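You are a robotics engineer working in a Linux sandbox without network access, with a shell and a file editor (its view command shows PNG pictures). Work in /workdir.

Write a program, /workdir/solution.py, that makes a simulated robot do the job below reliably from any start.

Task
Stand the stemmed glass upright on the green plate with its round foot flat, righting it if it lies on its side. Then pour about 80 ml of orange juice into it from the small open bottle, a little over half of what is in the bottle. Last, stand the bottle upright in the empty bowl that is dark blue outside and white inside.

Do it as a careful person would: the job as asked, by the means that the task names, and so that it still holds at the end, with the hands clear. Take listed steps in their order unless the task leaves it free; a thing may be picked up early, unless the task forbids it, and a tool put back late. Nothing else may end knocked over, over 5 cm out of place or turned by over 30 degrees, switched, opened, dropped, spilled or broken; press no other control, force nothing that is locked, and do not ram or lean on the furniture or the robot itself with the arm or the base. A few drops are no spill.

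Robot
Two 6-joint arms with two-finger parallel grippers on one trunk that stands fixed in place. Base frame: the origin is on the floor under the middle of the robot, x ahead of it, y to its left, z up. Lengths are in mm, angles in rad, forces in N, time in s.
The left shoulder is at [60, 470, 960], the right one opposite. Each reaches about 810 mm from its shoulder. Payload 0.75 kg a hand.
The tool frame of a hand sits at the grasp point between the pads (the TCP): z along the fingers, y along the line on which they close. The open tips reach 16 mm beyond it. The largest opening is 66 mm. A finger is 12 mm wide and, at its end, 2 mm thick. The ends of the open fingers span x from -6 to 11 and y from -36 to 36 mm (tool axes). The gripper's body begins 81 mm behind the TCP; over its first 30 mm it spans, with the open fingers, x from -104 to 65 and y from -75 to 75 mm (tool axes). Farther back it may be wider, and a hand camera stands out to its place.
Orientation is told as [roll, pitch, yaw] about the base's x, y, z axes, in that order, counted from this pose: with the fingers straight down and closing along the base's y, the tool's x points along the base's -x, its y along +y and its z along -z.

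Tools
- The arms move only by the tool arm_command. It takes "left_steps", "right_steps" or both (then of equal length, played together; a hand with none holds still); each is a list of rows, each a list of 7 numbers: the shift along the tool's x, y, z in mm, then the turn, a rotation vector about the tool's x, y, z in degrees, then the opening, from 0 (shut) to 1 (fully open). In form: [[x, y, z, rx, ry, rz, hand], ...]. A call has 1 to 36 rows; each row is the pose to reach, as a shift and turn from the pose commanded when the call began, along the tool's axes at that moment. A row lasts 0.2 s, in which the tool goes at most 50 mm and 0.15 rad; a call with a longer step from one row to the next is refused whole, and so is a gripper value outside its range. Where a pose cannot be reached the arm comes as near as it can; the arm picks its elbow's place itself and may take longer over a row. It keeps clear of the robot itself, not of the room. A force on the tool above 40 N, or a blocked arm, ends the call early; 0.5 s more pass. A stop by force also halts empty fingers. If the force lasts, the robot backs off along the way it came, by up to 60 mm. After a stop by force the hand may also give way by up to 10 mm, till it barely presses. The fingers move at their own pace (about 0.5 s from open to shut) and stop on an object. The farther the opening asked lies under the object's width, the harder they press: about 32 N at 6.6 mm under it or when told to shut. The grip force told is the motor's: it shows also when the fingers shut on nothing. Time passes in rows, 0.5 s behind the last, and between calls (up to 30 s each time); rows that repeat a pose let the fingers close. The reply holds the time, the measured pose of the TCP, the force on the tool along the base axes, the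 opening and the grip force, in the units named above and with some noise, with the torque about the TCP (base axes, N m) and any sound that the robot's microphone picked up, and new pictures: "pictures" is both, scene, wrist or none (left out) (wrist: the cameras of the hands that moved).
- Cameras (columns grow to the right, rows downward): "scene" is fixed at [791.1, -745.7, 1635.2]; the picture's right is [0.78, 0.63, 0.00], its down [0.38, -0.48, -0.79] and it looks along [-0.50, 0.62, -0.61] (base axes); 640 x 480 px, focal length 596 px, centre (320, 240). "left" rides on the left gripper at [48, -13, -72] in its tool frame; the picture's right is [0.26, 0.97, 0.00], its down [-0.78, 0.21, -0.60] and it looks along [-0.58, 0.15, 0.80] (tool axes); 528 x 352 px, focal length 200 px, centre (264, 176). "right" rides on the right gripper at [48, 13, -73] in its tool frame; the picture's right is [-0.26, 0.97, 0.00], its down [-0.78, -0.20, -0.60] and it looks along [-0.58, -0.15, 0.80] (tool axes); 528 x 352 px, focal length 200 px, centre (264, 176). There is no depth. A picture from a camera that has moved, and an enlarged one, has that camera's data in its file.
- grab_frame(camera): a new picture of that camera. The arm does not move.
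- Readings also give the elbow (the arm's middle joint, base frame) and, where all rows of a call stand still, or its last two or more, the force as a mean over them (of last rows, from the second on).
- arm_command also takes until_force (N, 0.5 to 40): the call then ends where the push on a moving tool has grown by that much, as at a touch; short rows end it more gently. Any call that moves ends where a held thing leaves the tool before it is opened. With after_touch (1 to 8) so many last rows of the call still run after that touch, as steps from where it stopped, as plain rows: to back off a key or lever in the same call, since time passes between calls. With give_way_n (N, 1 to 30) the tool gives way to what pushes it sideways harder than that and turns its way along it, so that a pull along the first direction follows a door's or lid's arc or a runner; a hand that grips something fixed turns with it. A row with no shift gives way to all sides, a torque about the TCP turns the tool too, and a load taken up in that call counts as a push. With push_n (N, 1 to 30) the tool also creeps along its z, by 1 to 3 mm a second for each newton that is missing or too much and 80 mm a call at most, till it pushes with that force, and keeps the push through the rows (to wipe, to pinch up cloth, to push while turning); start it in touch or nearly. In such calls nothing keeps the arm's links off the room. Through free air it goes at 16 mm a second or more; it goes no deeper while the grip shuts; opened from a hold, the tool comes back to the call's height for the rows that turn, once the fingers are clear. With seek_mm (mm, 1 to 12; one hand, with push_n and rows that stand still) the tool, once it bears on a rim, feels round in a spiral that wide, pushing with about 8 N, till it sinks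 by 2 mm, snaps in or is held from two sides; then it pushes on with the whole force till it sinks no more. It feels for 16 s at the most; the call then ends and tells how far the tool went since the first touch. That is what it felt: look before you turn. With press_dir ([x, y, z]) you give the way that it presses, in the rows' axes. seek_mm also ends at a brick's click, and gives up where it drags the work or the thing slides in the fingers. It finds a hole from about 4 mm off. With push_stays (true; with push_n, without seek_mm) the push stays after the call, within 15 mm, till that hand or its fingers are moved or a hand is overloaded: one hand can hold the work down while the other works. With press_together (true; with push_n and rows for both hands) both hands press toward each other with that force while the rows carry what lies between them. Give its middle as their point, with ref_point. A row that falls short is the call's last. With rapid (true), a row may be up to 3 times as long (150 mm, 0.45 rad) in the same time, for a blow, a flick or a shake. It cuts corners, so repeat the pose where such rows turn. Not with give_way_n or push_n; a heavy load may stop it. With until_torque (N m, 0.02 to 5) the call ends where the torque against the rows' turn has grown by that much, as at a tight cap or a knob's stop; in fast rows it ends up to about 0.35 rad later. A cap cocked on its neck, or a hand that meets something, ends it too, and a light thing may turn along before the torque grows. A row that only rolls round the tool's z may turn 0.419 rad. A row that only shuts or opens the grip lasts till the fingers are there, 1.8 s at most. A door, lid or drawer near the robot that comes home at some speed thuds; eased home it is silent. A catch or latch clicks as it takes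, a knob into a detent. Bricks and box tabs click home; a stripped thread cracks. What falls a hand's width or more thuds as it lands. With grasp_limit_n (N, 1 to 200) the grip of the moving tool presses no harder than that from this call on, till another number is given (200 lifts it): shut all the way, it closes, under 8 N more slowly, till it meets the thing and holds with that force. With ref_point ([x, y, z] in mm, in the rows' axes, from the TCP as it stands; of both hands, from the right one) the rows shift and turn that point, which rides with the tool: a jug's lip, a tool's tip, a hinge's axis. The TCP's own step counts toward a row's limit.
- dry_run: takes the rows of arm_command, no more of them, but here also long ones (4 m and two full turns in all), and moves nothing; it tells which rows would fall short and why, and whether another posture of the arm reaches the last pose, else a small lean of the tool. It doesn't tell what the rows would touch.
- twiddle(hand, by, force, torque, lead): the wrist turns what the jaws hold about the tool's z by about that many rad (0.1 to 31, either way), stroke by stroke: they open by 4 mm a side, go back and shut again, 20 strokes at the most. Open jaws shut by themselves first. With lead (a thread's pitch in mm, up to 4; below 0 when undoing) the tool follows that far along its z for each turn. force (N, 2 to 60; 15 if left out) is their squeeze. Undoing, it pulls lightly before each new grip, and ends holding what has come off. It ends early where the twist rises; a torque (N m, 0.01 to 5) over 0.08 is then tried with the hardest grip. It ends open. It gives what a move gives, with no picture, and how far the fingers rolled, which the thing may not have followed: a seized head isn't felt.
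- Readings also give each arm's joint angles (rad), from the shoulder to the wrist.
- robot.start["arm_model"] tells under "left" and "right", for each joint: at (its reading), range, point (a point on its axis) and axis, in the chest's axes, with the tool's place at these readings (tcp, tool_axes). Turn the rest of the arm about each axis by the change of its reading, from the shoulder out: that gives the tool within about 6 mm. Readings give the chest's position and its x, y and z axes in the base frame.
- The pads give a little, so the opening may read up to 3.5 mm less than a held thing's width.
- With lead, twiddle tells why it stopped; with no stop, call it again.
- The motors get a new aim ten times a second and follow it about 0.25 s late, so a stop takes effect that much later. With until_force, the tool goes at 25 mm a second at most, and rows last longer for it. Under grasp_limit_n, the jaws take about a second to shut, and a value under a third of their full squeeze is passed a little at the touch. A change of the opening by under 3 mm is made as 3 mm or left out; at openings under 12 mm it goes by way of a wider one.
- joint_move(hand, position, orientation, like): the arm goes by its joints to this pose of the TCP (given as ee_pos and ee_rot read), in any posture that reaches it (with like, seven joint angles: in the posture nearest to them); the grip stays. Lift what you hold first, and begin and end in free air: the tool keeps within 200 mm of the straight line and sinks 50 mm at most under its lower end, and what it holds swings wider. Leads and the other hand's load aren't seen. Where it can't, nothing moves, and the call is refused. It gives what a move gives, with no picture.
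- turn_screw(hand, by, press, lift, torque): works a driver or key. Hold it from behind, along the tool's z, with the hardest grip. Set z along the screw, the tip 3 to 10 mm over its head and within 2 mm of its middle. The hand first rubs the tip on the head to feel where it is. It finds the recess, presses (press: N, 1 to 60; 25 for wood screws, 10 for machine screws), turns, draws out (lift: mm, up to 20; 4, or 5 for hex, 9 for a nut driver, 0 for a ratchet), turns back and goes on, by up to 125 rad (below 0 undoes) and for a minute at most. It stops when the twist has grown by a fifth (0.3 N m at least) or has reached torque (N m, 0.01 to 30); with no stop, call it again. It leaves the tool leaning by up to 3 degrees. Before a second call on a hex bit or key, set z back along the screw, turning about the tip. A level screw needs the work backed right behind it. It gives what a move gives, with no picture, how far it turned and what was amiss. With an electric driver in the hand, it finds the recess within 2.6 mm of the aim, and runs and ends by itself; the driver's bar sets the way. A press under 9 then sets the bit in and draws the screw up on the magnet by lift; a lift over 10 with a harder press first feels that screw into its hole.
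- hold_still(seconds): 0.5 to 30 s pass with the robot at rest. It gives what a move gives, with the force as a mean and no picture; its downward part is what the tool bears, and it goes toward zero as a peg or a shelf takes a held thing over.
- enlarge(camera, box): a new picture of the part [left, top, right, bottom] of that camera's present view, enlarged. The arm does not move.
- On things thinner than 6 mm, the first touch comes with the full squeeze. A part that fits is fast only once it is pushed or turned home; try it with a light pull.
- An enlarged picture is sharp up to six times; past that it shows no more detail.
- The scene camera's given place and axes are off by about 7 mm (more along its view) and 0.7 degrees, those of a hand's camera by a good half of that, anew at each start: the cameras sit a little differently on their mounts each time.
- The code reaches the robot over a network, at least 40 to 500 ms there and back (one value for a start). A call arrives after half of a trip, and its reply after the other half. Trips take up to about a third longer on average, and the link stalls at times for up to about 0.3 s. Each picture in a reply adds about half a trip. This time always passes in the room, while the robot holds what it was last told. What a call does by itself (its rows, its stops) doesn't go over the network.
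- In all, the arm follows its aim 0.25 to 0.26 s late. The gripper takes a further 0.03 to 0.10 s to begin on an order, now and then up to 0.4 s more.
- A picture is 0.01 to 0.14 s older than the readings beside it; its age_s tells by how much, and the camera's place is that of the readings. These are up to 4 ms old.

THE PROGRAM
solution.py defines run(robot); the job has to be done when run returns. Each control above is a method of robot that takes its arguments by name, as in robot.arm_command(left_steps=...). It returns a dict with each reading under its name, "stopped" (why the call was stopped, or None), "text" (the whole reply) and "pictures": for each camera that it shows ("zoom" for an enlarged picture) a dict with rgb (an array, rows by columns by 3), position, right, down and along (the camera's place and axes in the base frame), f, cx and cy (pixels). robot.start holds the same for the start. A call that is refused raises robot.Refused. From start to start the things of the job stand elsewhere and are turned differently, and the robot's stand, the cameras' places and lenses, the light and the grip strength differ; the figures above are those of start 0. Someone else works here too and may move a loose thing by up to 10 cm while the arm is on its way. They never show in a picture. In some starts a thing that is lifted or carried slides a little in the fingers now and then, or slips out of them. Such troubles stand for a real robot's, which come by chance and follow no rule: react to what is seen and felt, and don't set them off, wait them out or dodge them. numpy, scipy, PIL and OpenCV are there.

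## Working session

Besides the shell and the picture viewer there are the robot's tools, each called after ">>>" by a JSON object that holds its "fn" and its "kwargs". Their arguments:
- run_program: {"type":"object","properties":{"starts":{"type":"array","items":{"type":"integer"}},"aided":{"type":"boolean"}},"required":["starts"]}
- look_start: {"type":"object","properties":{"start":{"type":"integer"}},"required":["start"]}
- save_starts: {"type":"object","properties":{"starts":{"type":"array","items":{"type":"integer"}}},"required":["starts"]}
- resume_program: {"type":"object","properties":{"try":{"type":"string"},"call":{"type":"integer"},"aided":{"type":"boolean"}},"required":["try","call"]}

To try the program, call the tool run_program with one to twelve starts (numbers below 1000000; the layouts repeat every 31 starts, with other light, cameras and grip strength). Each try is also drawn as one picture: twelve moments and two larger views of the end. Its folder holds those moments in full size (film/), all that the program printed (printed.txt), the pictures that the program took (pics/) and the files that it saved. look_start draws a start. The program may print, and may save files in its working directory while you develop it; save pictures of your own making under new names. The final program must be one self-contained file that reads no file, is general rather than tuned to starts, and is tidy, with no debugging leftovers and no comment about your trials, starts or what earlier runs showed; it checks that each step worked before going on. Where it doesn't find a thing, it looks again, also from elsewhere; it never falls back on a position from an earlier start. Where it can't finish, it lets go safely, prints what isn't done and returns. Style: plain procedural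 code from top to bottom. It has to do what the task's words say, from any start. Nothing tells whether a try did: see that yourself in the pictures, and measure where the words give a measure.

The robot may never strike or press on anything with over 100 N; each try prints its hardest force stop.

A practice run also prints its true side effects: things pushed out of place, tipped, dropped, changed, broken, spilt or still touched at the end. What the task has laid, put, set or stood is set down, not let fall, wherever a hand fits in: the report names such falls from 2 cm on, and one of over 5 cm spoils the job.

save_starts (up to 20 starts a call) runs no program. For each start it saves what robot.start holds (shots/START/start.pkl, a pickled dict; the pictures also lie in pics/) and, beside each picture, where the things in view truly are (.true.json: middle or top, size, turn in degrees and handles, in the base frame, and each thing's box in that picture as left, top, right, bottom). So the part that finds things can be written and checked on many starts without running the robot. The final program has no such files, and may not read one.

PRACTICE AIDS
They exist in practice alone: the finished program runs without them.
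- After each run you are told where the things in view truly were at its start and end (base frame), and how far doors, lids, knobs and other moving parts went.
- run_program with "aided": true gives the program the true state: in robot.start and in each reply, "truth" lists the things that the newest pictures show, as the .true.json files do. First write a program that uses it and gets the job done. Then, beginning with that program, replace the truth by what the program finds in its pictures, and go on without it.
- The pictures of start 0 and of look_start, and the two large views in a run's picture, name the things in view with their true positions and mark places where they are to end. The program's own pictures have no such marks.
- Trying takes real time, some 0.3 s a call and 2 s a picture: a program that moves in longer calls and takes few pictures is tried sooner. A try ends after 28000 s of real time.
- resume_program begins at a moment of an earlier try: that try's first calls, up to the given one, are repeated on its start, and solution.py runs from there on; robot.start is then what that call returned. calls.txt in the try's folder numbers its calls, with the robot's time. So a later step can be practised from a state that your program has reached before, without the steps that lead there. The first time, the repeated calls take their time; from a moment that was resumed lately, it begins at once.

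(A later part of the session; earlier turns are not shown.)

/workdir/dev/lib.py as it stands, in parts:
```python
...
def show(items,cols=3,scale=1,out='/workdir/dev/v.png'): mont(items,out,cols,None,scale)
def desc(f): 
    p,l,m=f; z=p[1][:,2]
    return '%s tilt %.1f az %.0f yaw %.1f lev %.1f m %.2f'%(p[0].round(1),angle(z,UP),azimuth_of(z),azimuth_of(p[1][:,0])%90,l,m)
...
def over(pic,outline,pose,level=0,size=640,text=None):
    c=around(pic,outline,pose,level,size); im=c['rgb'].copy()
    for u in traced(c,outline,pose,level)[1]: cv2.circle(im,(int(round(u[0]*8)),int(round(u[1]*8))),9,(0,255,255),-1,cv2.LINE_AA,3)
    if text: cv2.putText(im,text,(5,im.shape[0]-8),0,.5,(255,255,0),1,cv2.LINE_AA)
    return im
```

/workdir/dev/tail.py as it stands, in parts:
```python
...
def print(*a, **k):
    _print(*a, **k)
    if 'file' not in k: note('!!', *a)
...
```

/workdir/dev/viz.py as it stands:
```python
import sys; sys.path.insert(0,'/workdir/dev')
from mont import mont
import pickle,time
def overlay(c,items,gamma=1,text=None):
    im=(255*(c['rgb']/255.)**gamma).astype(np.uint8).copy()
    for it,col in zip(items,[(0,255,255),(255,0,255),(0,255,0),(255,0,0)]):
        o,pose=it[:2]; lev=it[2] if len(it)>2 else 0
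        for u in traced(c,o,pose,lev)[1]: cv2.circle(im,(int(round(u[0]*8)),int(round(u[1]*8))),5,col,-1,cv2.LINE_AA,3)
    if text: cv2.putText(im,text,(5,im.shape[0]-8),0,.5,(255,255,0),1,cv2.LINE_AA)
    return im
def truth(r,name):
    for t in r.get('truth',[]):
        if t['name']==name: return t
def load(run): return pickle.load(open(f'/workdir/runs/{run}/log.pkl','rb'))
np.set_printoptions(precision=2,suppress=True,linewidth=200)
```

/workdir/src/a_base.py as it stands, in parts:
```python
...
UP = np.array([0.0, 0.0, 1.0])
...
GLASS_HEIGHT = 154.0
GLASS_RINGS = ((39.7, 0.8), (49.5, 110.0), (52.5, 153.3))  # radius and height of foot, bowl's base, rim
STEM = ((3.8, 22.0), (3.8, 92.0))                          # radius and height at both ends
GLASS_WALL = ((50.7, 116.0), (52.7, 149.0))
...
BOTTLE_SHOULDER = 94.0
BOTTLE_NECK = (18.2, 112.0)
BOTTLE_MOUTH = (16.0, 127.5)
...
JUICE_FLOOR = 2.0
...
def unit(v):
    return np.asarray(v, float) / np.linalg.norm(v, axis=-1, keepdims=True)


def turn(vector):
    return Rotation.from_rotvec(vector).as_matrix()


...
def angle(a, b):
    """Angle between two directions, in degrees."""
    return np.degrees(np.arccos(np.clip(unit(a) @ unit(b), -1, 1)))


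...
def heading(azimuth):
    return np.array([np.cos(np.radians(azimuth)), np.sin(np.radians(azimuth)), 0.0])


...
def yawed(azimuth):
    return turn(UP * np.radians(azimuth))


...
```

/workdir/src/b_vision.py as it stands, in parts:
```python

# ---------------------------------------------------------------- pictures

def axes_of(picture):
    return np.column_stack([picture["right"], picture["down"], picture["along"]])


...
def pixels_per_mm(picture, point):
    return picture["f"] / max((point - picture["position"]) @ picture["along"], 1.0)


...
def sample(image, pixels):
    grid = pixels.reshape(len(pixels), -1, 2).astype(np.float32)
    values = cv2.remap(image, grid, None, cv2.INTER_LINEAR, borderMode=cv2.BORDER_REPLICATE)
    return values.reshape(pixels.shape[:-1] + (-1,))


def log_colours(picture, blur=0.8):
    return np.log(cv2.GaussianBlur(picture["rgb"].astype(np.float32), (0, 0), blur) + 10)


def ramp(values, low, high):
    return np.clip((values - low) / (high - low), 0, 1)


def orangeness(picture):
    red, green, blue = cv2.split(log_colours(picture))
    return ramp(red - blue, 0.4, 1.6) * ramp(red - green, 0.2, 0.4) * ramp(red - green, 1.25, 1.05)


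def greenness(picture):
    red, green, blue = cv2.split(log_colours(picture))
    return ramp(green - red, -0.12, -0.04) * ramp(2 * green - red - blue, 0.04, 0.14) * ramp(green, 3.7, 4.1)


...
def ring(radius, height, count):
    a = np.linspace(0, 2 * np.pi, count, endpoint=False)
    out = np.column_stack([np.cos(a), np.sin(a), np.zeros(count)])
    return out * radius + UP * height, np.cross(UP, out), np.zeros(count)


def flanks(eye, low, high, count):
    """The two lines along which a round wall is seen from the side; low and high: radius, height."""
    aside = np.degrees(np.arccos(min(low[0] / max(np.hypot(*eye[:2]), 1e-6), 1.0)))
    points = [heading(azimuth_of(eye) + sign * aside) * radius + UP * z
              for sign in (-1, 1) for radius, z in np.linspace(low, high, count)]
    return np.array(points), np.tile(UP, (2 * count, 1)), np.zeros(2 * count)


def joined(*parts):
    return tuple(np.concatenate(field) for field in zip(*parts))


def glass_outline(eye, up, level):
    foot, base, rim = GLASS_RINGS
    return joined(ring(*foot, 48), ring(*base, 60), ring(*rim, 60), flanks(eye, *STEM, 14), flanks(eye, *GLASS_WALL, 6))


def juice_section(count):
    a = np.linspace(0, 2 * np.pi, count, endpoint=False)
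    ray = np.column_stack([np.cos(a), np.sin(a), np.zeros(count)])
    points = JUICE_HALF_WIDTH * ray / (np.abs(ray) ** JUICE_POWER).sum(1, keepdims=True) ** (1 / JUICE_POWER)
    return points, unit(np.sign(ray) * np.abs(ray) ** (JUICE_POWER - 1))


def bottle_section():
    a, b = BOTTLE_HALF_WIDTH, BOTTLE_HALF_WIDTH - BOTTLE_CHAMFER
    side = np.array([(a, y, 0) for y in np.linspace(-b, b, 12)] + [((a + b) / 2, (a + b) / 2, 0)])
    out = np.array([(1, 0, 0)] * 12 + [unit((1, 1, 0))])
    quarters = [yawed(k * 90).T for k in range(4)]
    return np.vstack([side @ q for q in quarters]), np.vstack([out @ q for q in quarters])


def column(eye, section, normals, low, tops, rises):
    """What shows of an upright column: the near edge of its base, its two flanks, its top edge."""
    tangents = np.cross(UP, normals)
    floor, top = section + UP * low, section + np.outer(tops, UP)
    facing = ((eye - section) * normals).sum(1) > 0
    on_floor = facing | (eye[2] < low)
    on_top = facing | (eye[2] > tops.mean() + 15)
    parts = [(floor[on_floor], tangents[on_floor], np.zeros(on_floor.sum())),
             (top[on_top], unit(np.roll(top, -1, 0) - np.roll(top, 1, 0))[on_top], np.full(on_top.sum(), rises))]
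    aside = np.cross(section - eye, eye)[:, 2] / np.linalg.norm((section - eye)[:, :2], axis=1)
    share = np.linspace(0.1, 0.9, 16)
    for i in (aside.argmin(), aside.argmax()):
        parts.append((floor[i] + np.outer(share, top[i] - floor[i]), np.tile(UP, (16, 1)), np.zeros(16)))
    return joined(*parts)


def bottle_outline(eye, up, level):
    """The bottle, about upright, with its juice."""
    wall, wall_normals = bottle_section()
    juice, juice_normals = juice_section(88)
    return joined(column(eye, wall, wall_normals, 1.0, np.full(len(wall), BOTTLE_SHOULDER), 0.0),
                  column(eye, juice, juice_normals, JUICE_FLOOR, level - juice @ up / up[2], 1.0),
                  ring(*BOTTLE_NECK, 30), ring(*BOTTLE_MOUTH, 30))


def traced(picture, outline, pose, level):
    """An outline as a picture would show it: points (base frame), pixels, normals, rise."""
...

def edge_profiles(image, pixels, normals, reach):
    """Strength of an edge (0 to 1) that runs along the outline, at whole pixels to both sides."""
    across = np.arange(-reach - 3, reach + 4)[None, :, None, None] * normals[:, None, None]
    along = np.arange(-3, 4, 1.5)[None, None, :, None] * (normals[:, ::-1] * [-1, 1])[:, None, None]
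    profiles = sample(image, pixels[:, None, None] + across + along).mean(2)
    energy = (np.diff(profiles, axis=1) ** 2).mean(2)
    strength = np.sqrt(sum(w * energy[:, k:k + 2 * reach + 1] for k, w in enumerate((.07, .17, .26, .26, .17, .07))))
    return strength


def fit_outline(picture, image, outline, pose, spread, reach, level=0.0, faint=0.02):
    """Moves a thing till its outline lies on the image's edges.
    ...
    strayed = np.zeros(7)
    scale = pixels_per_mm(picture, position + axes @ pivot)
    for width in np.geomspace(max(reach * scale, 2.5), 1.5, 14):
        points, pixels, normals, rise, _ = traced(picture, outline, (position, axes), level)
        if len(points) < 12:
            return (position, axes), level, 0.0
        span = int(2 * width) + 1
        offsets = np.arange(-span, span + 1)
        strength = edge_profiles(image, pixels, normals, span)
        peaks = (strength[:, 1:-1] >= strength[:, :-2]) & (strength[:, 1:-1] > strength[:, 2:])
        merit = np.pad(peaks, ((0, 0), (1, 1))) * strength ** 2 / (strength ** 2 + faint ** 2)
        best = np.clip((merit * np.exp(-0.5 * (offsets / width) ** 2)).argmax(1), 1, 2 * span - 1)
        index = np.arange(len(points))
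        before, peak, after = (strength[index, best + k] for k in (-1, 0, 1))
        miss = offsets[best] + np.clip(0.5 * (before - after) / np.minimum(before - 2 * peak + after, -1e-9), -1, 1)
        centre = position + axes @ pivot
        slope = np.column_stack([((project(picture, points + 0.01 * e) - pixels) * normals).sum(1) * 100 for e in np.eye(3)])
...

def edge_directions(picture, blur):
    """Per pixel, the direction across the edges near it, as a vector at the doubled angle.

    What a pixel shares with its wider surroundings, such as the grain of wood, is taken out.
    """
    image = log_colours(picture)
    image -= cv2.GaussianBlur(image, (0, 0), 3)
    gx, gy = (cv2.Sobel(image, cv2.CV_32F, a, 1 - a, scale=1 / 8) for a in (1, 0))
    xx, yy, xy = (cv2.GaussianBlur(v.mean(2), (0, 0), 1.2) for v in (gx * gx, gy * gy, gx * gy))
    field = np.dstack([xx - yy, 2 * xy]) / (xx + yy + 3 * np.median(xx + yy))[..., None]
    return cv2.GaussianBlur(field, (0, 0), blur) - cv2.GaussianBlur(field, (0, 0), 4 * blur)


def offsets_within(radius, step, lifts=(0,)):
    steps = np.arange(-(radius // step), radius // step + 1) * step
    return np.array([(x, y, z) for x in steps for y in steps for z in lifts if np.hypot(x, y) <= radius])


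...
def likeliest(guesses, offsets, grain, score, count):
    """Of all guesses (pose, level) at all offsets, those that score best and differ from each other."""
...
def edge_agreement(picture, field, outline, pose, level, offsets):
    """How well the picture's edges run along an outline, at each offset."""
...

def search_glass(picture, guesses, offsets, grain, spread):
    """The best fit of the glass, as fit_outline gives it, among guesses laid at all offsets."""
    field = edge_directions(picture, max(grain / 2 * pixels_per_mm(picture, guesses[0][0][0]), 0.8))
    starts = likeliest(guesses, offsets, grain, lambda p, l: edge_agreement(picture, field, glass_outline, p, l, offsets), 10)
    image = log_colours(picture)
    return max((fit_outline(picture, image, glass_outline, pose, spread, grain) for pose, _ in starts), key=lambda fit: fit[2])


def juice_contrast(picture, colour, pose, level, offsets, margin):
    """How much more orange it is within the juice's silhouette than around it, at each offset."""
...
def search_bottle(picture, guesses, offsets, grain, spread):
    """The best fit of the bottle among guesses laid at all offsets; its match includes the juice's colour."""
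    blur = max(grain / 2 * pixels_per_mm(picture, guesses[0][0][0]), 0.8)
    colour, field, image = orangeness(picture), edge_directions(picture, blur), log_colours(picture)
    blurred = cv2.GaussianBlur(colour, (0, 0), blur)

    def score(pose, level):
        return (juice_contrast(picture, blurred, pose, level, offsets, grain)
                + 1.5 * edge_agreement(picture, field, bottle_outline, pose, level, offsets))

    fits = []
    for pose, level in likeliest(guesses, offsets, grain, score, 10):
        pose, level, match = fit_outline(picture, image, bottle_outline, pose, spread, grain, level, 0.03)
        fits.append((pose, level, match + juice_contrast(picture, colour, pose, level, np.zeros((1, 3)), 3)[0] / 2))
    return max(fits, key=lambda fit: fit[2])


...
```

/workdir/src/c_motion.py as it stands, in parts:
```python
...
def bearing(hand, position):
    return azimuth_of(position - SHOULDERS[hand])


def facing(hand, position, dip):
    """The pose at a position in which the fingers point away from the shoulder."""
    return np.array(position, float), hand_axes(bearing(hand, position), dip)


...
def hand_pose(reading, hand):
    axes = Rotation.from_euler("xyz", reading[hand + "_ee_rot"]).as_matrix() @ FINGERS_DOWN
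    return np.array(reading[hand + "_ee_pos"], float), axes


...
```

View /workdir/dev/v.png

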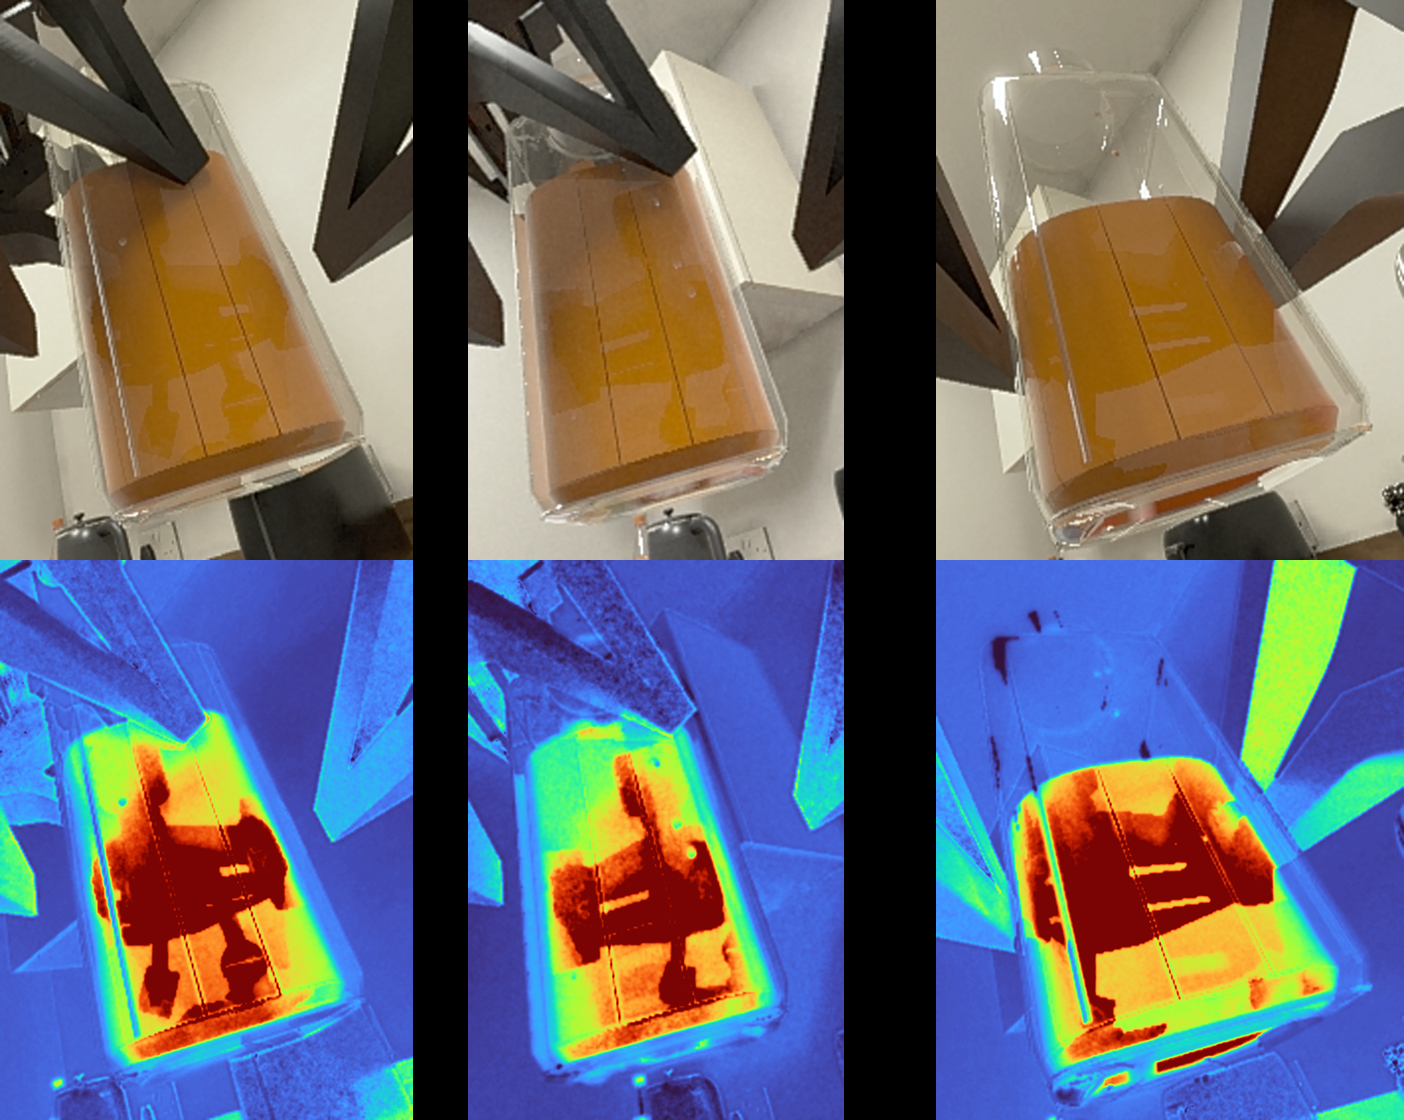

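```bash
cd /workdir; cp -r src dev/src_013; python - <<'EOF'
s=open('src/b_vision.py').read()
def rep(a,b):
    global s
    assert s.count(a)==1,a
    s=s.replace(a,b)
rep('''def orangeness(picture):
    red, green, blue = cv2.split(log_colours(picture))
    return ramp(red - blue, 0.4, 1.6) * ramp(red - green, 0.2, 0.4) * ramp(red - green, 1.25, 1.05)
''','''def orangeness(picture):
    """How much each pixel looks like juice. Below the horizon it has to outdo the wooden counter."""
    red, green, blue = cv2.split(log_colours(picture))
    rows, columns = np.indices(red.shape)
    rays = unit(np.dstack([columns - picture["cx"], rows - picture["cy"], np.full(red.shape, picture["f"])]))
    below = ramp(rays @ axes_of(picture)[2], -0.1, -0.3).astype(np.float32)
    hue = ramp(red - green, 0.1 + 0.1 * below, 0.25 + 0.15 * below) * ramp(red - green, 1.25, 1.05)
    return ramp(red - blue, 0.4, 0.65 + 0.95 * below) * hue * ramp(red, 4.15, 4.45)
''')
rep('''def glass_outline(eye, up, level):
    foot, base, rim = GLASS_RINGS
    return joined(ring(*foot, 48), ring(*base, 60), ring(*rim, 60), flanks(eye, *STEM, 14), flanks(eye, *GLASS_WALL, 6))
''','''def glass_parts(eye):
    foot, base, rim = GLASS_RINGS
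    return ring(*foot, 48), flanks(eye, *STEM, 14), ring(*base, 60), joined(ring(*rim, 60), flanks(eye, *GLASS_WALL, 6))


def glass_outline(eye, up, level):
    return joined(*glass_parts(eye))
''')
rep('''    on_floor = facing | (eye[2] < low)
    on_top = facing | (eye[2] > tops.mean() + 15)
    parts = [(floor[on_floor], tangents[on_floor], np.zeros(on_floor.sum())),''','''    on_top = facing | (eye[2] > tops.mean() + 15)
    parts = [(floor[facing], tangents[facing], np.zeros(facing.sum())),''')
rep('''def bottle_outline(eye, up, level):
    """The bottle, about upright, with its juice."""
    wall, wall_normals = bottle_section()
    juice, juice_normals = juice_section(88)
    return joined(column(eye, wall, wall_normals, 1.0, np.full(len(wall), BOTTLE_SHOULDER), 0.0),
                  column(eye, juice, juice_normals, JUICE_FLOOR, level - juice @ up / up[2], 1.0),
                  ring(*BOTTLE_NECK, 30), ring(*BOTTLE_MOUTH, 30))
''','''def juice_outline(eye, up, level):
    juice, normals = juice_section(88)
    return column(eye, juice, normals, JUICE_FLOOR, level - juice @ up / up[2], 1.0)


def bottle_outline(eye, up, level):
    """The bottle, about upright, with its juice."""
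    wall, normals = bottle_section()
    return joined(column(eye, wall, normals, 1.0, np.full(len(wall), BOTTLE_SHOULDER), 0.0),
                  juice_outline(eye, up, level), ring(*BOTTLE_NECK, 30), ring(*BOTTLE_MOUTH, 30))
''')
rep('''def edge_profiles(image, pixels, normals, reach):
    """Strength of an edge (0 to 1) that runs along the outline, at whole pixels to both sides."""
    across = np.arange(-reach - 3, reach + 4)[None, :, None, None] * normals[:, None, None]
    along = np.arange(-3, 4, 1.5)[None, None, :, None] * (normals[:, ::-1] * [-1, 1])[:, None, None]
    profiles = sample(image, pixels[:, None, None] + across + along).mean(2)
    energy = (np.diff(profiles, axis=1) ** 2).mean(2)
    strength = np.sqrt(sum(w * energy[:, k:k + 2 * reach + 1] for k, w in enumerate((.07, .17, .26, .26, .17, .07))))
    return strength
''','''def edge_profiles(image, pixels, normals, reach):
    """The image's values and the strength of edges along an outline, at whole pixels to both sides of it."""
    across = np.arange(-reach - 3, reach + 4)[None, :, None, None] * normals[:, None, None]
    along = np.arange(-3, 4, 1.5)[None, None, :, None] * (normals[:, ::-1] * [-1, 1])[:, None, None]
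    values = sample(image, pixels[:, None, None] + across + along).mean(2)
    energy = (np.diff(values, axis=1) ** 2).mean(2)
    weights = (0.07, 0.17, 0.26, 0.26, 0.17, 0.07)
    return values[:, 3:-3], np.sqrt(sum(w * energy[:, k:k + 2 * reach + 1] for k, w in enumerate(weights)))
''')
rep("strength = edge_profiles(image, pixels, normals, span)","strength = edge_profiles(image, pixels, normals, span)[1]")
rep('''def edge_directions(picture, blur):
    """Per pixel, the direction across the edges near it, as a vector at the doubled angle.

    What a pixel shares with its wider surroundings, such as the grain of wood, is taken out.
    """
    image = log_colours(picture)
    image -= cv2.GaussianBlur(image, (0, 0), 3)
    gx, gy = (cv2.Sobel(image, cv2.CV_32F, a, 1 - a, scale=1 / 8) for a in (1, 0))
    xx, yy, xy = (cv2.GaussianBlur(v.mean(2), (0, 0), 1.2) for v in (gx * gx, gy * gy, gx * gy))
    field = np.dstack([xx - yy, 2 * xy]) / (xx + yy + 3 * np.median(xx + yy))[..., None]
''','''def edge_directions(picture, blur, boldest=9.0):
    """Per pixel, the direction across the edges near it, as a vector at the doubled angle.

    What a pixel shares with its wider surroundings, such as the grain of wood, is taken out, and
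    so are edges between colours that differ by more than boldest.
    """
    image, smooth = log_colours(picture), log_colours(picture, 3)
    gx, gy = (cv2.Sobel(image - smooth, cv2.CV_32F, a, 1 - a, scale=1 / 8) for a in (1, 0))
    xx, yy, xy = (cv2.GaussianBlur(v.mean(2), (0, 0), 1.2) for v in (gx * gx, gy * gy, gx * gy))
    step = cv2.morphologyEx(smooth, cv2.MORPH_GRADIENT, cv2.getStructuringElement(cv2.MORPH_ELLIPSE, (11, 11))).mean(2)
    field = np.dstack([xx - yy, 2 * xy]) * (ramp(step, boldest, boldest / 2) / (xx + yy + 3 * np.median(xx + yy)))[..., None]
''')
rep('''def search_glass(picture, guesses, offsets, grain, spread):
    """The best fit of the glass, as fit_outline gives it, among guesses laid at all offsets."""
    field = edge_directions(picture, max(grain / 2 * pixels_per_mm(picture, guesses[0][0][0]), 0.8))
    starts = likeliest(guesses, offsets, grain, lambda p, l: edge_agreement(picture, field, glass_outline, p, l, offsets), 10)
    image = log_colours(picture)
    return max((fit_outline(picture, image, glass_outline, pose, spread, grain) for pose, _ in starts), key=lambda fit: fit[2])
''','''def glass_match(picture, image, pose):
    """How clearly the glass shows at a pose, by its three weakest parts.

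    Its edges stand out from what lies beside them, and it looks much the same on both their sides.
    """
    matches = []
    for part in glass_parts((picture["position"] - pose[0]) @ pose[1]):
        _, pixels, normals, _, count = traced(picture, lambda *_: part, pose, 0)
        if len(pixels) == 0:
            matches.append(0.0)
            continue
        values, strength = edge_profiles(image, pixels, normals, 14)
        beside = (strength[:, :10] + strength[:, -10:]).mean(1) / 2 + 0.005
        step = np.sqrt(((values[:, 7:11] - values[:, -11:-7]).mean(1) ** 2).mean(1))
        standing_out = np.clip(np.log(strength[:, 13:16].max(1) / beside + 1e-6) / 0.8, -0.25, 1)
        matches.append((standing_out * ramp(step, 0.4, 0.2)).sum() / count)
    return np.mean(sorted(matches)[:3])


def search_glass(picture, guesses, offsets, grain, spread):
    """Pose, level and match of the glass's best fit, among guesses laid at all offsets."""
    field = edge_directions(picture, max(grain / 2 * pixels_per_mm(picture, guesses[0][0][0]), 0.8), BOLD)
    starts = likeliest(guesses, offsets, grain, lambda p, l: edge_agreement(picture, field, glass_outline, p, l, offsets), 16)
    image = log_colours(picture)
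    poses = [fit_outline(picture, image, glass_outline, pose, spread, grain)[0] for pose, _ in starts]
    return max(((pose, 0.0, glass_match(picture, image, pose)) for pose in poses), key=lambda fit: fit[2])
''')
rep('''    """The best fit of the bottle among guesses laid at all offsets; its match includes the juice's colour."""
    blur = max(grain / 2 * pixels_per_mm(picture, guesses[0][0][0]), 0.8)
    colour, field, image = orangeness(picture), edge_directions(picture, blur), log_colours(picture)
    blurred = cv2.GaussianBlur(colour, (0, 0), blur)

    def score(pose, level):
        return (juice_contrast(picture, blurred, pose, level, offsets, grain)
                + 1.5 * edge_agreement(picture, field, bottle_outline, pose, level, offsets))

    fits = []
    for pose, level in likeliest(guesses, offsets, grain, score, 10):
        pose, level, match = fit_outline(picture, image, bottle_outline, pose, spread, grain, level, 0.03)
''','''    """Pose, level and match of the bottle's best fit, among guesses laid at all offsets.

    From below, the juice alone shows well, against the walls. From above, all edges count.
    """
    (base, _), level = guesses[0]
    blur = max(grain / 2 * pixels_per_mm(picture, base), 0.8)
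    colour, field = orangeness(picture), edge_directions(picture, blur)
    blurred = cv2.GaussianBlur(colour, (0, 0), blur)
    from_below = picture["position"][2] < base[2] + level
    outline, image, faint = (juice_outline, colour, 0.1) if from_below else (bottle_outline, log_colours(picture), 0.03)

    def score(pose, level):
        edges = 0 if from_below else edge_agreement(picture, field, outline, pose, level, offsets)
        return juice_contrast(picture, blurred, pose, level, offsets, grain) + 1.5 * edges

    fits = []
    for pose, level in likeliest(guesses, offsets, grain, score, 10):
        pose, level, match = fit_outline(picture, image, outline, pose, spread, grain, level, faint)
''')
s=s.replace("\n# ---------------------------------------------------------------- pictures","BOLD = 0.6\n# ---------------------------------------------------------------- pictures")
open('src/b_vision.py','w').write(s)
EOF
cat > dev/t.py <<'EOF'
exec(open('/workdir/dev/lib.py').read())
BOLD=float(sys.argv[1])
S=pickle.load(open('dev/gset.pkl','rb'))
lying = [yawed(a) @ turn([0, np.radians(81), 0]) for a in range(0, 360, 10)]
out={}
for e in S:
    n=e['name']; p=e['picture']
    if 'right-200' in n: continue
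    if 'obs' in n:
        m={m['v']:m for m,r in fits('013_start'+n[0])}[int(n[4:])]; g=m['args'][0][0][0]
        ax=np.cross(UP,heading(bearing('right',g[0])))
        guesses=[((g[0]+g[1][:,2]*57-turn(ax*np.radians(a))@UP*57,turn(ax*np.radians(a))),0) for a in (-5,0,5,10,15)]
        f=search_glass(p,guesses,offsets_within(50,4,range(-48,49,4)),4,(20,20,20,5,5,5,1))
    else:
        middle=np.array([470,0 if 'none' in n else -380,952.])
        guesses = [((middle - axes[:, 2] * GLASS_HEIGHT / 2, axes), 0) for axes in lying]+[((middle - UP * 49, np.eye(3)), 0)]
        f=search_glass(p,guesses,offsets_within(130, 4, (-14, 0, 14)),4,(20,20,20,5,5,5,1))
    off=np.linalg.norm(f[0][0]+f[0][1][:,2]*77-e['centre'])
    out.setdefault(n.lstrip('0123456789')[:7].rstrip('0123456789'),[]).append('%.2f%s'%(f[2],'' if off<28 else '*'))
for k,v in out.items(): print(BOLD,k,*v)
EOF
export OMP_NUM_THREADS=1 OPENBLAS_NUM_THREADS=1; python dev/t.py 0.6 > /tmp/a & python dev/t.py 9 > /tmp/b; wait; cat /tmp/a /tmp/b
```

```text
0.6 scene- 0.30 0.51 0.64 0.48 0.55 0.39 0.53 0.24 0.50 0.41 0.47 0.42
0.6 right- 0.61 0.34 0.29 0.44 0.47 0.20 0.57 0.53 0.54 0.20 0.16* 0.31
0.6 scene_n 0.04* 0.05* -0.01* -0.12* -0.01* -0.01* -0.01* 0.10* -0.03* 0.01* -0.00* 0.01*
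0.6 obs 0.25 0.29 0.28 0.22 0.27 0.27 0.29 0.21 0.26 0.33 0.29 0.22 0.33
9.0 scene- 0.31 0.51 0.62 0.48 0.55 0.39 0.53 0.24 0.52 0.41 0.47 0.42
9.0 right- 0.61 0.34 0.29 0.44 0.47 0.20 0.57 0.53 0.53 0.05* 0.10* 0.31
9.0 scene_n 0.03* -0.07* -0.02* -0.07* -0.04* -0.05* -0.01* 0.01* -0.04* -0.03* 0.06* -0.09*
9.0 obs 0.25 0.29 0.28 0.22 0.27 0.26 0.29 0.21 0.26 0.33 0.29 0.22 0.33
```

```bash
cd /workdir; python - <<'EOF'
s=open('src/b_vision.py').read()
def rep(a,b):
    global s
    assert s.count(a)==1,a
    s=s.replace(a,b)
rep("BOLD = 0.6\n","\n")
rep(", 0.8), BOLD)",", 0.8))")
a=s.index('def edge_directions'); b=s.index('    return cv2.GaussianBlur(field, (0, 0), blur)')
o=open('dev/src_013/b_vision.py').read()
s=s[:a]+o[o.index('def edge_directions'):o.index('    return cv2.GaussianBlur(field, (0, 0), blur)')]+s[b:]
open('src/b_vision.py','w').write(s)
EOF
cat > dev/t.py <<'EOF'
exec(open('/workdir/dev/lib.py').read())
ims=[]
for run,vs in (('012_start0',(14,15,17,18,19,20,22,26,30,34,37,39,45,47)),('013_start2',(13,14,16,17,18,19,20,21,22,23,29,35)),('013_start4',(13,14,16,17,18,19))):
    F={m['v']:(m,r) for m,r in fits(run)}
    for v in vs:
        m,r=F[v]; p=m['picture']; g,off,grain,spread=m['args']
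        if 'close_on' in m['who'] and 'hand_over' in m['who'] and run!='012_start0': off=offsets_within(48,4,range(-48,49,4)); grain=4
        f=search_bottle(p,g,off,grain,spread)
        print(run[-1],v,m['who'][:14],desc((r['pose'],r['level'],r['match'])),'->',desc(f))
        if 'hand_over' in m['who'] or 'held' in m['who']: ims.append(over(p,bottle_outline,f[0],f[1],300,f'{run[-1]} {v} {f[2]:.2f}'))
show(ims,7)
EOF
python dev/t.py
```

```text
0 14 seek_bottle<pi [421.9 336.3 915.5] tilt 8.0 az -75 yaw 20.6 lev 65.0 m 0.76 -> [421.9 336.3 915.5] tilt 8.0 az -75 yaw 20.6 lev 65.0 m 0.76
0 15 pick_bottle<se [451.6 326.9 899.6] tilt 1.7 az 158 yaw 23.7 lev 71.0 m 0.83 -> [451.6 326.9 899.6] tilt 1.7 az 158 yaw 23.7 lev 71.0 m 0.83
0 17 close_on_bottl [452.4 327.2 898.5] tilt 1.5 az -136 yaw 25.0 lev 70.1 m 0.81 -> [452.4 327.2 898.5] tilt 1.5 az -136 yaw 25.0 lev 70.1 m 0.81
0 18 hand_over<serv [ 316.3  117.2 1063.5] tilt 1.2 az 84 yaw 57.6 lev 71.3 m 0.75 -> [ 316.4  117.3 1060.1] tilt 2.7 az -115 yaw 50.0 lev 72.2 m 0.97
0 19 close_on_bottl [ 332.2  115.4 1053.7] tilt 1.0 az 70 yaw 48.9 lev 70.5 m 0.78 -> [ 323.8  109.8 1054.6] tilt 1.7 az -138 yaw 55.9 lev 70.8 m 0.90
0 20 close_on_bottl [ 325.7  107.6 1056.6] tilt 1.0 az -177 yaw 45.4 lev 70.6 m 0.75 -> [ 324.6  106.6 1052.3] tilt 0.7 az 148 yaw 46.9 lev 71.3 m 0.87
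0 22 held_level<lev [ 340.9  -29.2 1074.7] tilt 1.0 az 91 yaw 60.3 lev 65.9 m 0.68 -> [ 341.4  -29.  1066.2] tilt 1.2 az 112 yaw 58.9 lev 74.9 m 0.95
0 26 held_level<lev [ 341.7  -28.3 1078.3] tilt 0.4 az 85 yaw 60.6 lev 53.9 m 0.71 -> [ 340.3  -28.4 1069.5] tilt 0.8 az -47 yaw 60.3 lev 60.8 m 0.99
0 30 held_level<lev [ 343.9  -26.6 1078.7] tilt 1.7 az -167 yaw 58.5 lev 42.9 m 0.78 -> [ 342.   -27.2 1070.6] tilt 1.4 az -149 yaw 59.7 lev 49.1 m 1.03
0 34 held_level<lev [ 341.9  -28.2 1080.1] tilt 0.5 az 98 yaw 60.9 lev 29.1 m 0.77 -> [ 342.9  -27.5 1071.6] tilt 0.3 az -75 yaw 58.8 lev 38.7 m 1.05
0 37 hand_over<stan [ 335.7   93.7 1025.3] tilt 1.3 az 77 yaw 56.0 lev 33.1 m 0.56 -> [ 335.7   93.7 1025.3] tilt 1.3 az 77 yaw 56.0 lev 33.1 m 0.56
0 39 close_on_bottl [ 331.9   95.5 1029.3] tilt 4.7 az -19 yaw 56.2 lev 30.7 m 0.49 -> [ 331.9   95.5 1029.3] tilt 4.7 az -19 yaw 56.2 lev 30.7 m 0.49
0 45 stand_in<stand [506.8 166.  944. ] tilt 5.0 az -121 yaw 55.1 lev 33.1 m 0.91 -> [506.8 166.  944. ] tilt 5.0 az -121 yaw 55.1 lev 33.1 m 0.91
0 47 stand_bottle [518.3 174.1 900.1] tilt 2.2 az -177 yaw 55.2 lev 23.6 m 0.93 -> [518.3 174.1 900.1] tilt 2.2 az -177 yaw 55.2 lev 23.6 m 0.93
2 13 seek_bottle<pi [461.4 285.4 905.6] tilt 2.4 az -76 yaw 40.6 lev 69.8 m 0.77 -> [461.4 285.4 905.6] tilt 2.4 az -76 yaw 40.6 lev 69.8 m 0.78
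2 14 pick_bottle<se [463.6 265.1 896.9] tilt 2.1 az 26 yaw 45.0 lev 70.3 m 0.80 -> [463.6 265.1 896.9] tilt 2.1 az 26 yaw 45.0 lev 70.3 m 0.80
2 16 close_on_bottl [466.6 262.2 898.4] tilt 2.5 az 8 yaw 42.5 lev 70.0 m 0.62 -> [466.6 262.2 898.4] tilt 2.5 az 8 yaw 42.5 lev 70.0 m 0.62
2 17 hand_over<serv [ 356.5   58.9 1016. ] tilt 1.7 az 101 yaw 56.8 lev 70.2 m 0.52 -> [ 381.5   69.1 1016.9] tilt 6.2 az -145 yaw 41.4 lev 70.4 m 1.08
2 18 close_on_bottl [ 351.9   92.3 1043.8] tilt 1.7 az -31 yaw 52.6 lev 70.4 m 0.59 -> [ 355.  101. 1058.] tilt 9.0 az 45 yaw 55.3 lev 70.2 m 0.94
2 19 close_on_bottl [ 347.   102.2 1048.1] tilt 2.8 az -77 yaw 60.5 lev 70.3 m 0.73 -> [ 345.8  100.4 1042.8] tilt 3.4 az -11 yaw 52.2 lev 70.3 m 0.91
2 20 hand_over<serv [ 357.9   66.9 1014.8] tilt 3.3 az 45 yaw 47.6 lev 70.3 m 0.54 -> [ 380.3   67.8 1016.6] tilt 4.2 az -144 yaw 40.6 lev 70.4 m 1.09
2 21 close_on_bottl [ 348.4   96.7 1038.7] tilt 2.9 az -45 yaw 49.2 lev 70.5 m 0.61 -> [ 353.8  102.5 1038.4] tilt 3.7 az -17 yaw 47.3 lev 70.3 m 0.90
2 22 close_on_bottl [ 357.1  106.8 1048.1] tilt 4.3 az -87 yaw 53.2 lev 70.3 m 0.81 -> [ 352.2  101.8 1041.8] tilt 3.4 az -49 yaw 48.6 lev 70.3 m 0.89
2 23 measure_held<m [ 368.7  106.5 1047.2] tilt 4.3 az -72 yaw 52.7 lev 74.2 m 0.49 -> [ 356.   100.2 1044.7] tilt 1.7 az -58 yaw 53.3 lev 62.2 m 0.62
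2 29 measure_held<m [ 536.8 -105.  1078.8] tilt 1.7 az -169 yaw 37.9 lev 66.8 m 0.51 -> [ 522.9 -106.3 1062.8] tilt 3.5 az 17 yaw 34.8 lev 72.0 m 0.54
2 35 measure_held<m [ 526.6  -86.3 1089.1] tilt 0.3 az -52 yaw 40.3 lev 33.7 m 0.58 -> [ 498.5  -90.1 1070. ] tilt 1.1 az -86 yaw 40.5 lev 24.9 m 0.71
4 13 seek_bottle<pi [380.1 193.5 884.8] tilt 1.5 az 119 yaw 26.0 lev 71.1 m 0.88 -> [380.1 193.5 884.8] tilt 1.5 az 119 yaw 26.0 lev 71.1 m 0.88
4 14 pick_bottle<se [388.6 221.2 900.5] tilt 3.2 az -142 yaw 25.9 lev 69.6 m 0.73 -> [388.6 221.2 900.5] tilt 3.2 az -142 yaw 25.9 lev 69.6 m 0.73
4 16 close_on_bottl [385.  216.8 899.9] tilt 3.0 az -167 yaw 22.5 lev 70.1 m 0.68 -> [385.  216.8 899.9] tilt 3.0 az -167 yaw 22.5 lev 70.1 m 0.68
4 17 hand_over<serv [ 338.4  143.5 1046.1] tilt 5.4 az -97 yaw 56.8 lev 69.6 m 0.89 -> [ 313.5  111.3 1041.1] tilt 3.1 az -69 yaw 51.5 lev 69.7 m 1.12
4 18 close_on_bottl [ 353.2  162.5 1054.9] tilt 10.4 az -110 yaw 60.9 lev 69.4 m 0.73 -> [ 323.7  111.9 1041.5] tilt 6.1 az -133 yaw 55.7 lev 69.7 m 0.90
4 19 close_on_bottl [ 352.7  175.1 1044.3] tilt 10.1 az -105 yaw 56.1 lev 69.6 m 0.38 -> [ 398.3  163.  1050.7] tilt 14.7 az -148 yaw 64.0 lev 69.6 m 0.44
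```

View /workdir/dev/v.png

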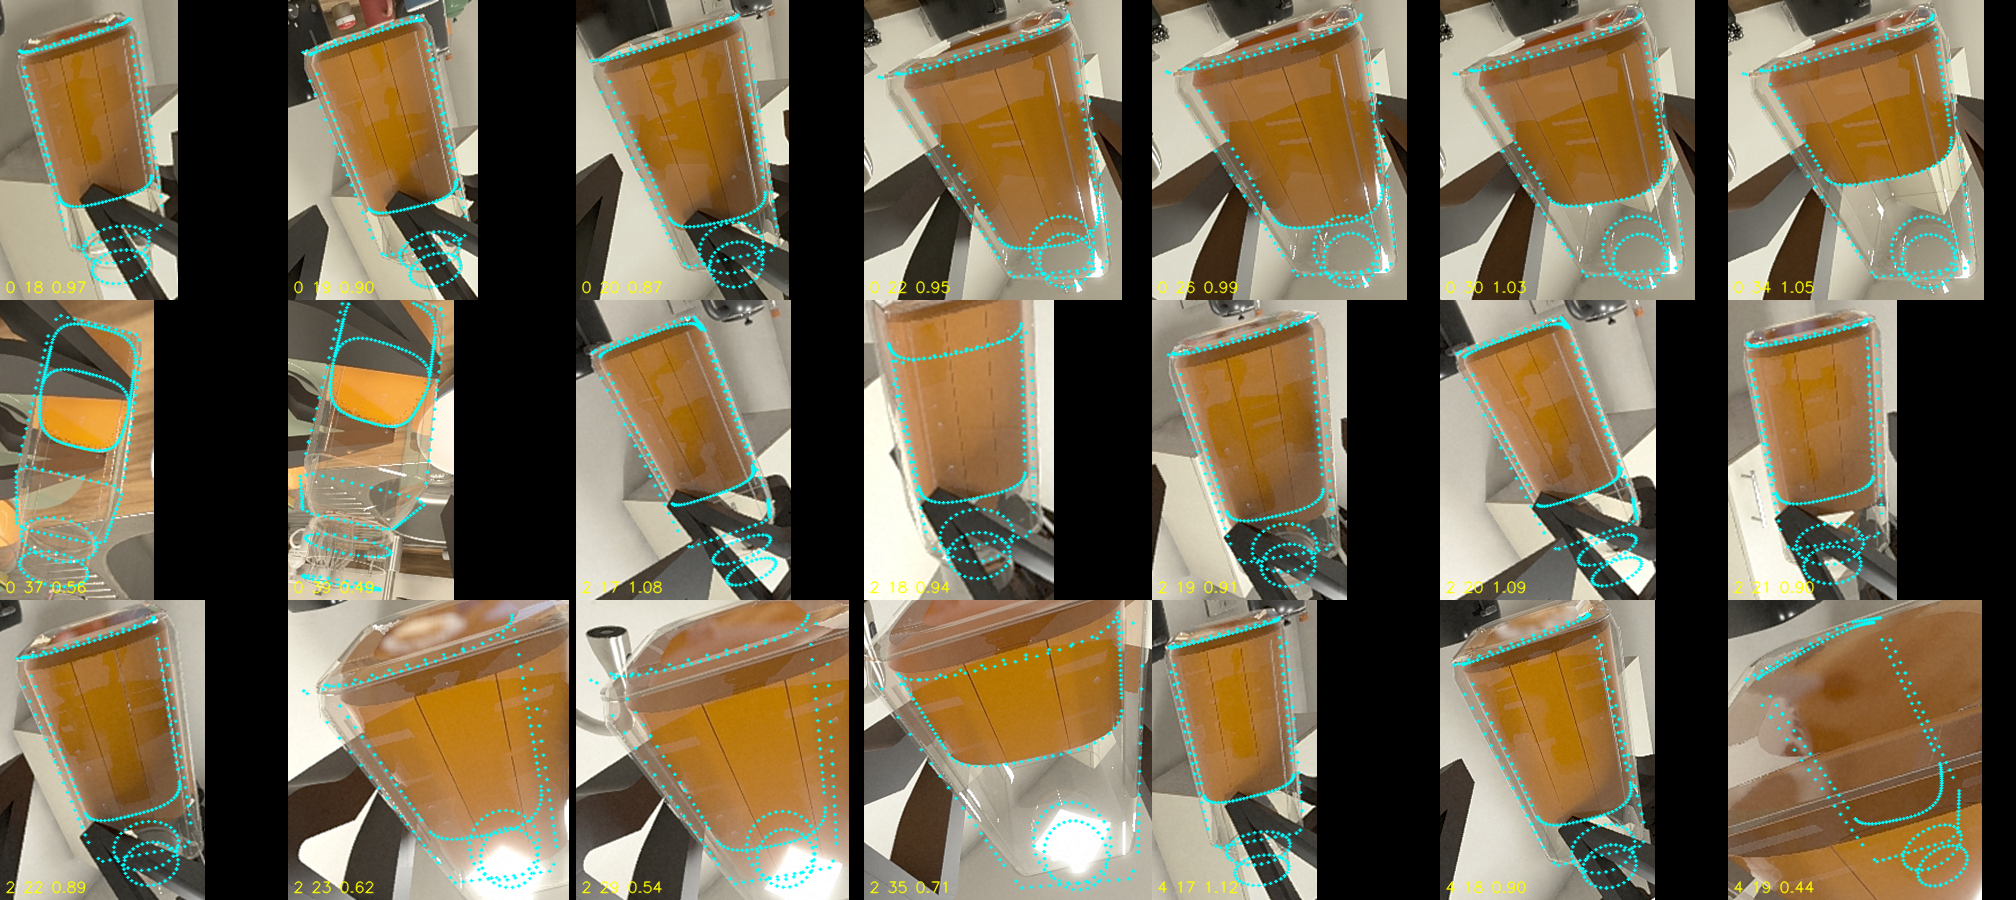

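```bash
cd /workdir; sed -n 47,62p runs/013_start2/dbg.txt | cut -c1-190; sed -n 49,64p runs/013_start4/dbg.txt | cut -c1-190; cat > dev/t.py <<'EOF'
exec(open('/workdir/dev/lib.py').read())
for run,vs in (('012_start0',(18,19,20)),('013_start2',(17,18,19,20,21,22)),('013_start4',(17,18))):
    L=load(run)
    for i,(t,m,r) in enumerate(L):
        if t=='fit' and m['v'] in vs:
            rd=[x[2] for x in L[:i] if x[0]!='fit' and 'right_joint angles' in x[2]][-1]
            print(run,m['v'],np.array(rd['right_joint angles']),hand_pose(rd,'right')[0],m.get('truth',{}).get('juice bottle',{}).get('centre'),m['picture'].get('age_s'))
EOF
python dev/t.py
```

```text
#48 67.8 lift<pick_bottle l at [ 477.7  259.4 1126.2] err [  2.9  -0.9 -17.9] [ 0.9  2.2 -0.3] F [ -6.   2. -11.] w 47.7 30.9 q4,5 0.34 1.16  
#49 71.5 hand_over<serve_juice l at [ 329.3  102.5 1122.1] err [-1.3  1.6 -9. ] [ 0.9  0.8 -0.3] F [ -6.  14. -12.] w 47.7 30.8 q4,5 -0.25 1.03  
#50 73.5 hand_over<serve_juice r at [ 245.6    0.2 1074.4] err [-0.3 -1.5 -6.7] [-0.8  0.4  0.5] F [  0. -12.   1.] w 66.0 0.0 q4,5 0.78 -0.72  
   v17 hand_over<serve_juice search bottle [ 356.5   58.9 1016. ] tilt 1.7 az 101 yaw 56.8 level 70.2 match 0.52 (0.5s)
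#52 76.2 close_on_bottle<hand_over r at [ 311.4   -7.  1052.4] err [-1.1 -0.2 -4.1] [-0.5  0.3  0.2] F [-5. -7.  1.] w 66.0 0.0 q4,5 0.22 -0.61  
#53 77.2 settle<close_on_bottle r at [ 312.4   -7.5 1052.4] err [-1.3 -0.8 -8.1] [-1.3  0.5  0.1] F [-4. -8. -0.] w 66.0 0.0 q4,5 0.23 -0.61  
#54 78.3 settle<close_on_bottle r at [ 312.2   -7.  1054.4] err [ -1.6  -1.  -10.2] [-1.3  0.7  0.1] F [-4. -8.  2.] w 66.0 0.1 q4,5 0.23 -0.62  
   v18 close_on_bottle<hand_over search bottle [ 351.9   92.3 1043.8] tilt 1.7 az -31 yaw 52.6 level 70.4 match 0.59 (0.5s)
#56 81.0 close_on_bottle<hand_over r at [ 328.6   55.2 1073.9] err [ 1.2 -3.2 -7.5] [-0.6  0.4 -0.1] F [ -5. -13.  -1.] w 66.0 0.1 q4,5 0.55 -0.54  
#57 82.0 settle<close_on_bottle r at [ 327.5   59.2 1079.6] err [ 1.3 -2.3 -9.3] [-0.9  0.5 -0.1] F [ -5. -13.   0.] w 66.0 0.1 q4,5 0.56 -0.53  
   v19 close_on_bottle<hand_over search bottle [ 347.   102.2 1048.1] tilt 2.8 az -77 yaw 60.5 level 70.3 match 0.73 (0.4s)
#59 84.9 settle<close_on_bottle r at [ 344.7  101.1 1084. ] err [-1.4 -1.8 -9.3] [-1.   0.2 -0.2] F [ -8. -15.   0.] w 66.0 0.0 q4,5 0.18 -0.46  
#60 86.0 settle<close_on_bottle r at [ 346.7  101.5 1084.1] err [-2.1 -0.8 -9.3] [-0.9  0.2 -0.2] F [ -7. -12.  -1.] w 66.0 0.1 q4,5 0.17 -0.46  
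#61 87.6 set_grip<grasp r at [ 351.1   99.3 1083.8] err [ 2.3 -3.  -9.6] [-0.8  0.4 -0.4] F [ -7. -12.  -0.] w 50.2 30.9 q4,5 0.15 -0.46  
!! While pouring the juice: the fingers did not close on the bottle as they should.
#63 91.2 set_grip<withdraw r at [ 349.5  100.6 1084. ] err [ 0.7 -1.7 -9.4] [-0.9  0.2 -0.2] F [-4. -9.  0.] w 66.0 0.1 q4,5 0.15 -0.46  
#50 68.6 lift<pick_bottle l at [ 384.3  214.8 1122.8] err [  3.1  -0.7 -17.1] [ 1.4  2.1 -0.1] F [ -2.   1. -11.] w 47.5 25.0 q4,5 0.41 1.13  
#51 71.2 hand_over<serve_juice l at [ 330.5   99.6 1122.4] err [-0.7  1.2 -9.1] [1.  0.6 0.1] F [ -6.  13. -12.] w 47.5 25.5 q4,5 -0.25 1.03  
#52 73.2 hand_over<serve_juice r at [ 247.7   -2.4 1072.6] err [ 0.4 -3.2 -8. ] [-1.   0.6  0.3] F [ -0. -15.   1.] w 65.9 0.0 q4,5 0.76 -0.72  
   v17 hand_over<serve_juice search bottle [ 338.4  143.5 1046.1] tilt 5.4 az -97 yaw 56.8 level 69.6 match 0.89 (0.6s)
#54 76.1 close_on_bottle<hand_over r at [ 293.3   71.  1070.1] err [-1.1 -2.1 -7.8] [-1.2  0.5  0. ] F [ -7. -15.   0.] w 65.9 0.0 q4,5 0.42 -0.66  
#55 77.2 settle<close_on_bottle r at [ 293.8   74.1 1076.2] err [-1.6 -1.2 -9.5] [-1.4  0.5  0.3] F [ -5. -15.   2.] w 65.9 0.1 q4,5 0.42 -0.66  
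   v18 close_on_bottle<hand_over search bottle [ 353.2  162.5 1054.9] tilt 10.4 az -110 yaw 60.9 level 69.4 match 0.73 (0.6s)
#57 79.6 close_on_bottle<hand_over r at [ 328.4  119.  1074.6] err [-2.4 -1.1 -9.6] [-1.1  0.5  0. ] F [ -8. -17.   0.] w 65.9 0.0 q4,5 0.19 -0.65  
#58 80.6 settle<close_on_bottle r at [ 330.8  120.9 1082.2] err [ -2.4  -0.2 -11.7] [-1.4  0.7  0.2] F [ -8. -16.   2.] w 65.9 0.1 q4,5 0.17 -0.65  
   v19 close_on_bottle<hand_over search bottle [ 352.7  175.1 1044.3] tilt 10.1 az -105 yaw 56.1 level 69.6 match 0.38 (0.4s)
#60 83.6 settle<close_on_bottle r at [ 360.6  164.5 1077.9] err [  7.2  -4.7 -13.5] [-1.2  0.7 -0.6] F [-12. -35.   0.] w 65.9 0.1 q4,5 0.43 -0.56  
#61 84.8 settle<close_on_bottle r at [ 353.1  168.7 1078.2] err [  9.2  -5.  -15. ] [-1.3  0.6 -0.8] F [-11. -33.  -1.] w 65.9 0.0 q4,5 0.43 -0.56  
#62 85.9 settle<close_on_bottle r at [ 350.8  169.8 1078.2] err [  8.9  -4.2 -16.5] [-1.3  0.5 -0.8] F [ -9. -26.  -2.] w 65.9 0.0 q4,5 0.44 -0.55  
#63 87.5 set_grip<grasp r at [ 355.3  168.1 1077.8] err [ 13.4  -5.9 -16.9] [-0.6  2.  -1.3] F [ -6. -26.  -0.] w 44.3 24.2 q4,5 0.45 -0.55  
#64 89.2 set_grip<withdraw l at [ 343.   109.5 1123.2] err [11.8 11.1 -8.3] [2.  0.1 1.8] F [ 4. 14.  2.] w 62.9 0.1 q4,5 -0.27 1.04  
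#65 92.2 withdraw<hand_over l at [ 276.5  139.5 1209.1] err [  3.1  -5.7 -16.5] [ 2.2  1.1 -0.1] F [ 3. -1. -7.] w 65.9 0.0 q4,5 -0.27 1.36  
012_start0 18 [ 1.37  0.05  0.    2.14  0.75 -0.72 -0.56] [ 248.9   -1.3 1071.2] [328.0, 104.0, 1109.0] 0.043
012_start0 19 [ 1.27  0.14  0.    1.9   0.61 -0.48 -0.54] [ 274.8   51.  1101.9] [328.0, 103.0, 1109.0] 0.038
012_start0 20 [ 1.3   0.31  0.    1.69  0.92 -0.57 -0.81] [ 304.7   85.5 1091.4] [328.0, 103.0, 1109.0] 0.022
013_start2 17 [ 1.38  0.05  0.    2.13  0.78 -0.72 -0.6 ] [ 245.6    0.2 1074.4] [317.0, 109.0, 1107.0] 0.046
013_start2 18 [ 1.12  0.11  0.    2.12  0.23 -0.62 -0.2 ] [ 312.2   -7.  1054.4] [317.0, 108.0, 1108.0] 0.046
013_start2 19 [ 1.19  0.27  0.    1.81  0.56 -0.53 -0.46] [ 327.5   59.2 1079.6] [317.0, 108.0, 1108.0] 0.023
013_start2 20 [ 1.37  0.05  0.    2.14  0.76 -0.72 -0.57] [ 246.4   -1.3 1072.4] [317.0, 108.0, 1105.0] 0.053
013_start2 21 [ 1.25  0.15  0.    2.02  0.75 -0.64 -0.59] [ 304.7   10.7 1058.5] [317.0, 108.0, 1106.0] 0.053
013_start2 22 [ 1.24  0.29  0.    1.79  0.7  -0.6  -0.54] [ 322.7   64.3 1074.8] [317.0, 107.0, 1106.0] 0.044
013_start4 17 [ 1.37  0.05  0.    2.14  0.76 -0.72 -0.58] [ 247.7   -2.4 1072.6] [328.0, 100.0, 1102.0] 0.038
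013_start4 18 [ 1.25  0.3   0.    1.85  0.42 -0.66 -0.31] [ 293.8   74.1 1076.2] [328.0, 100.0, 1103.0] 0.032
```

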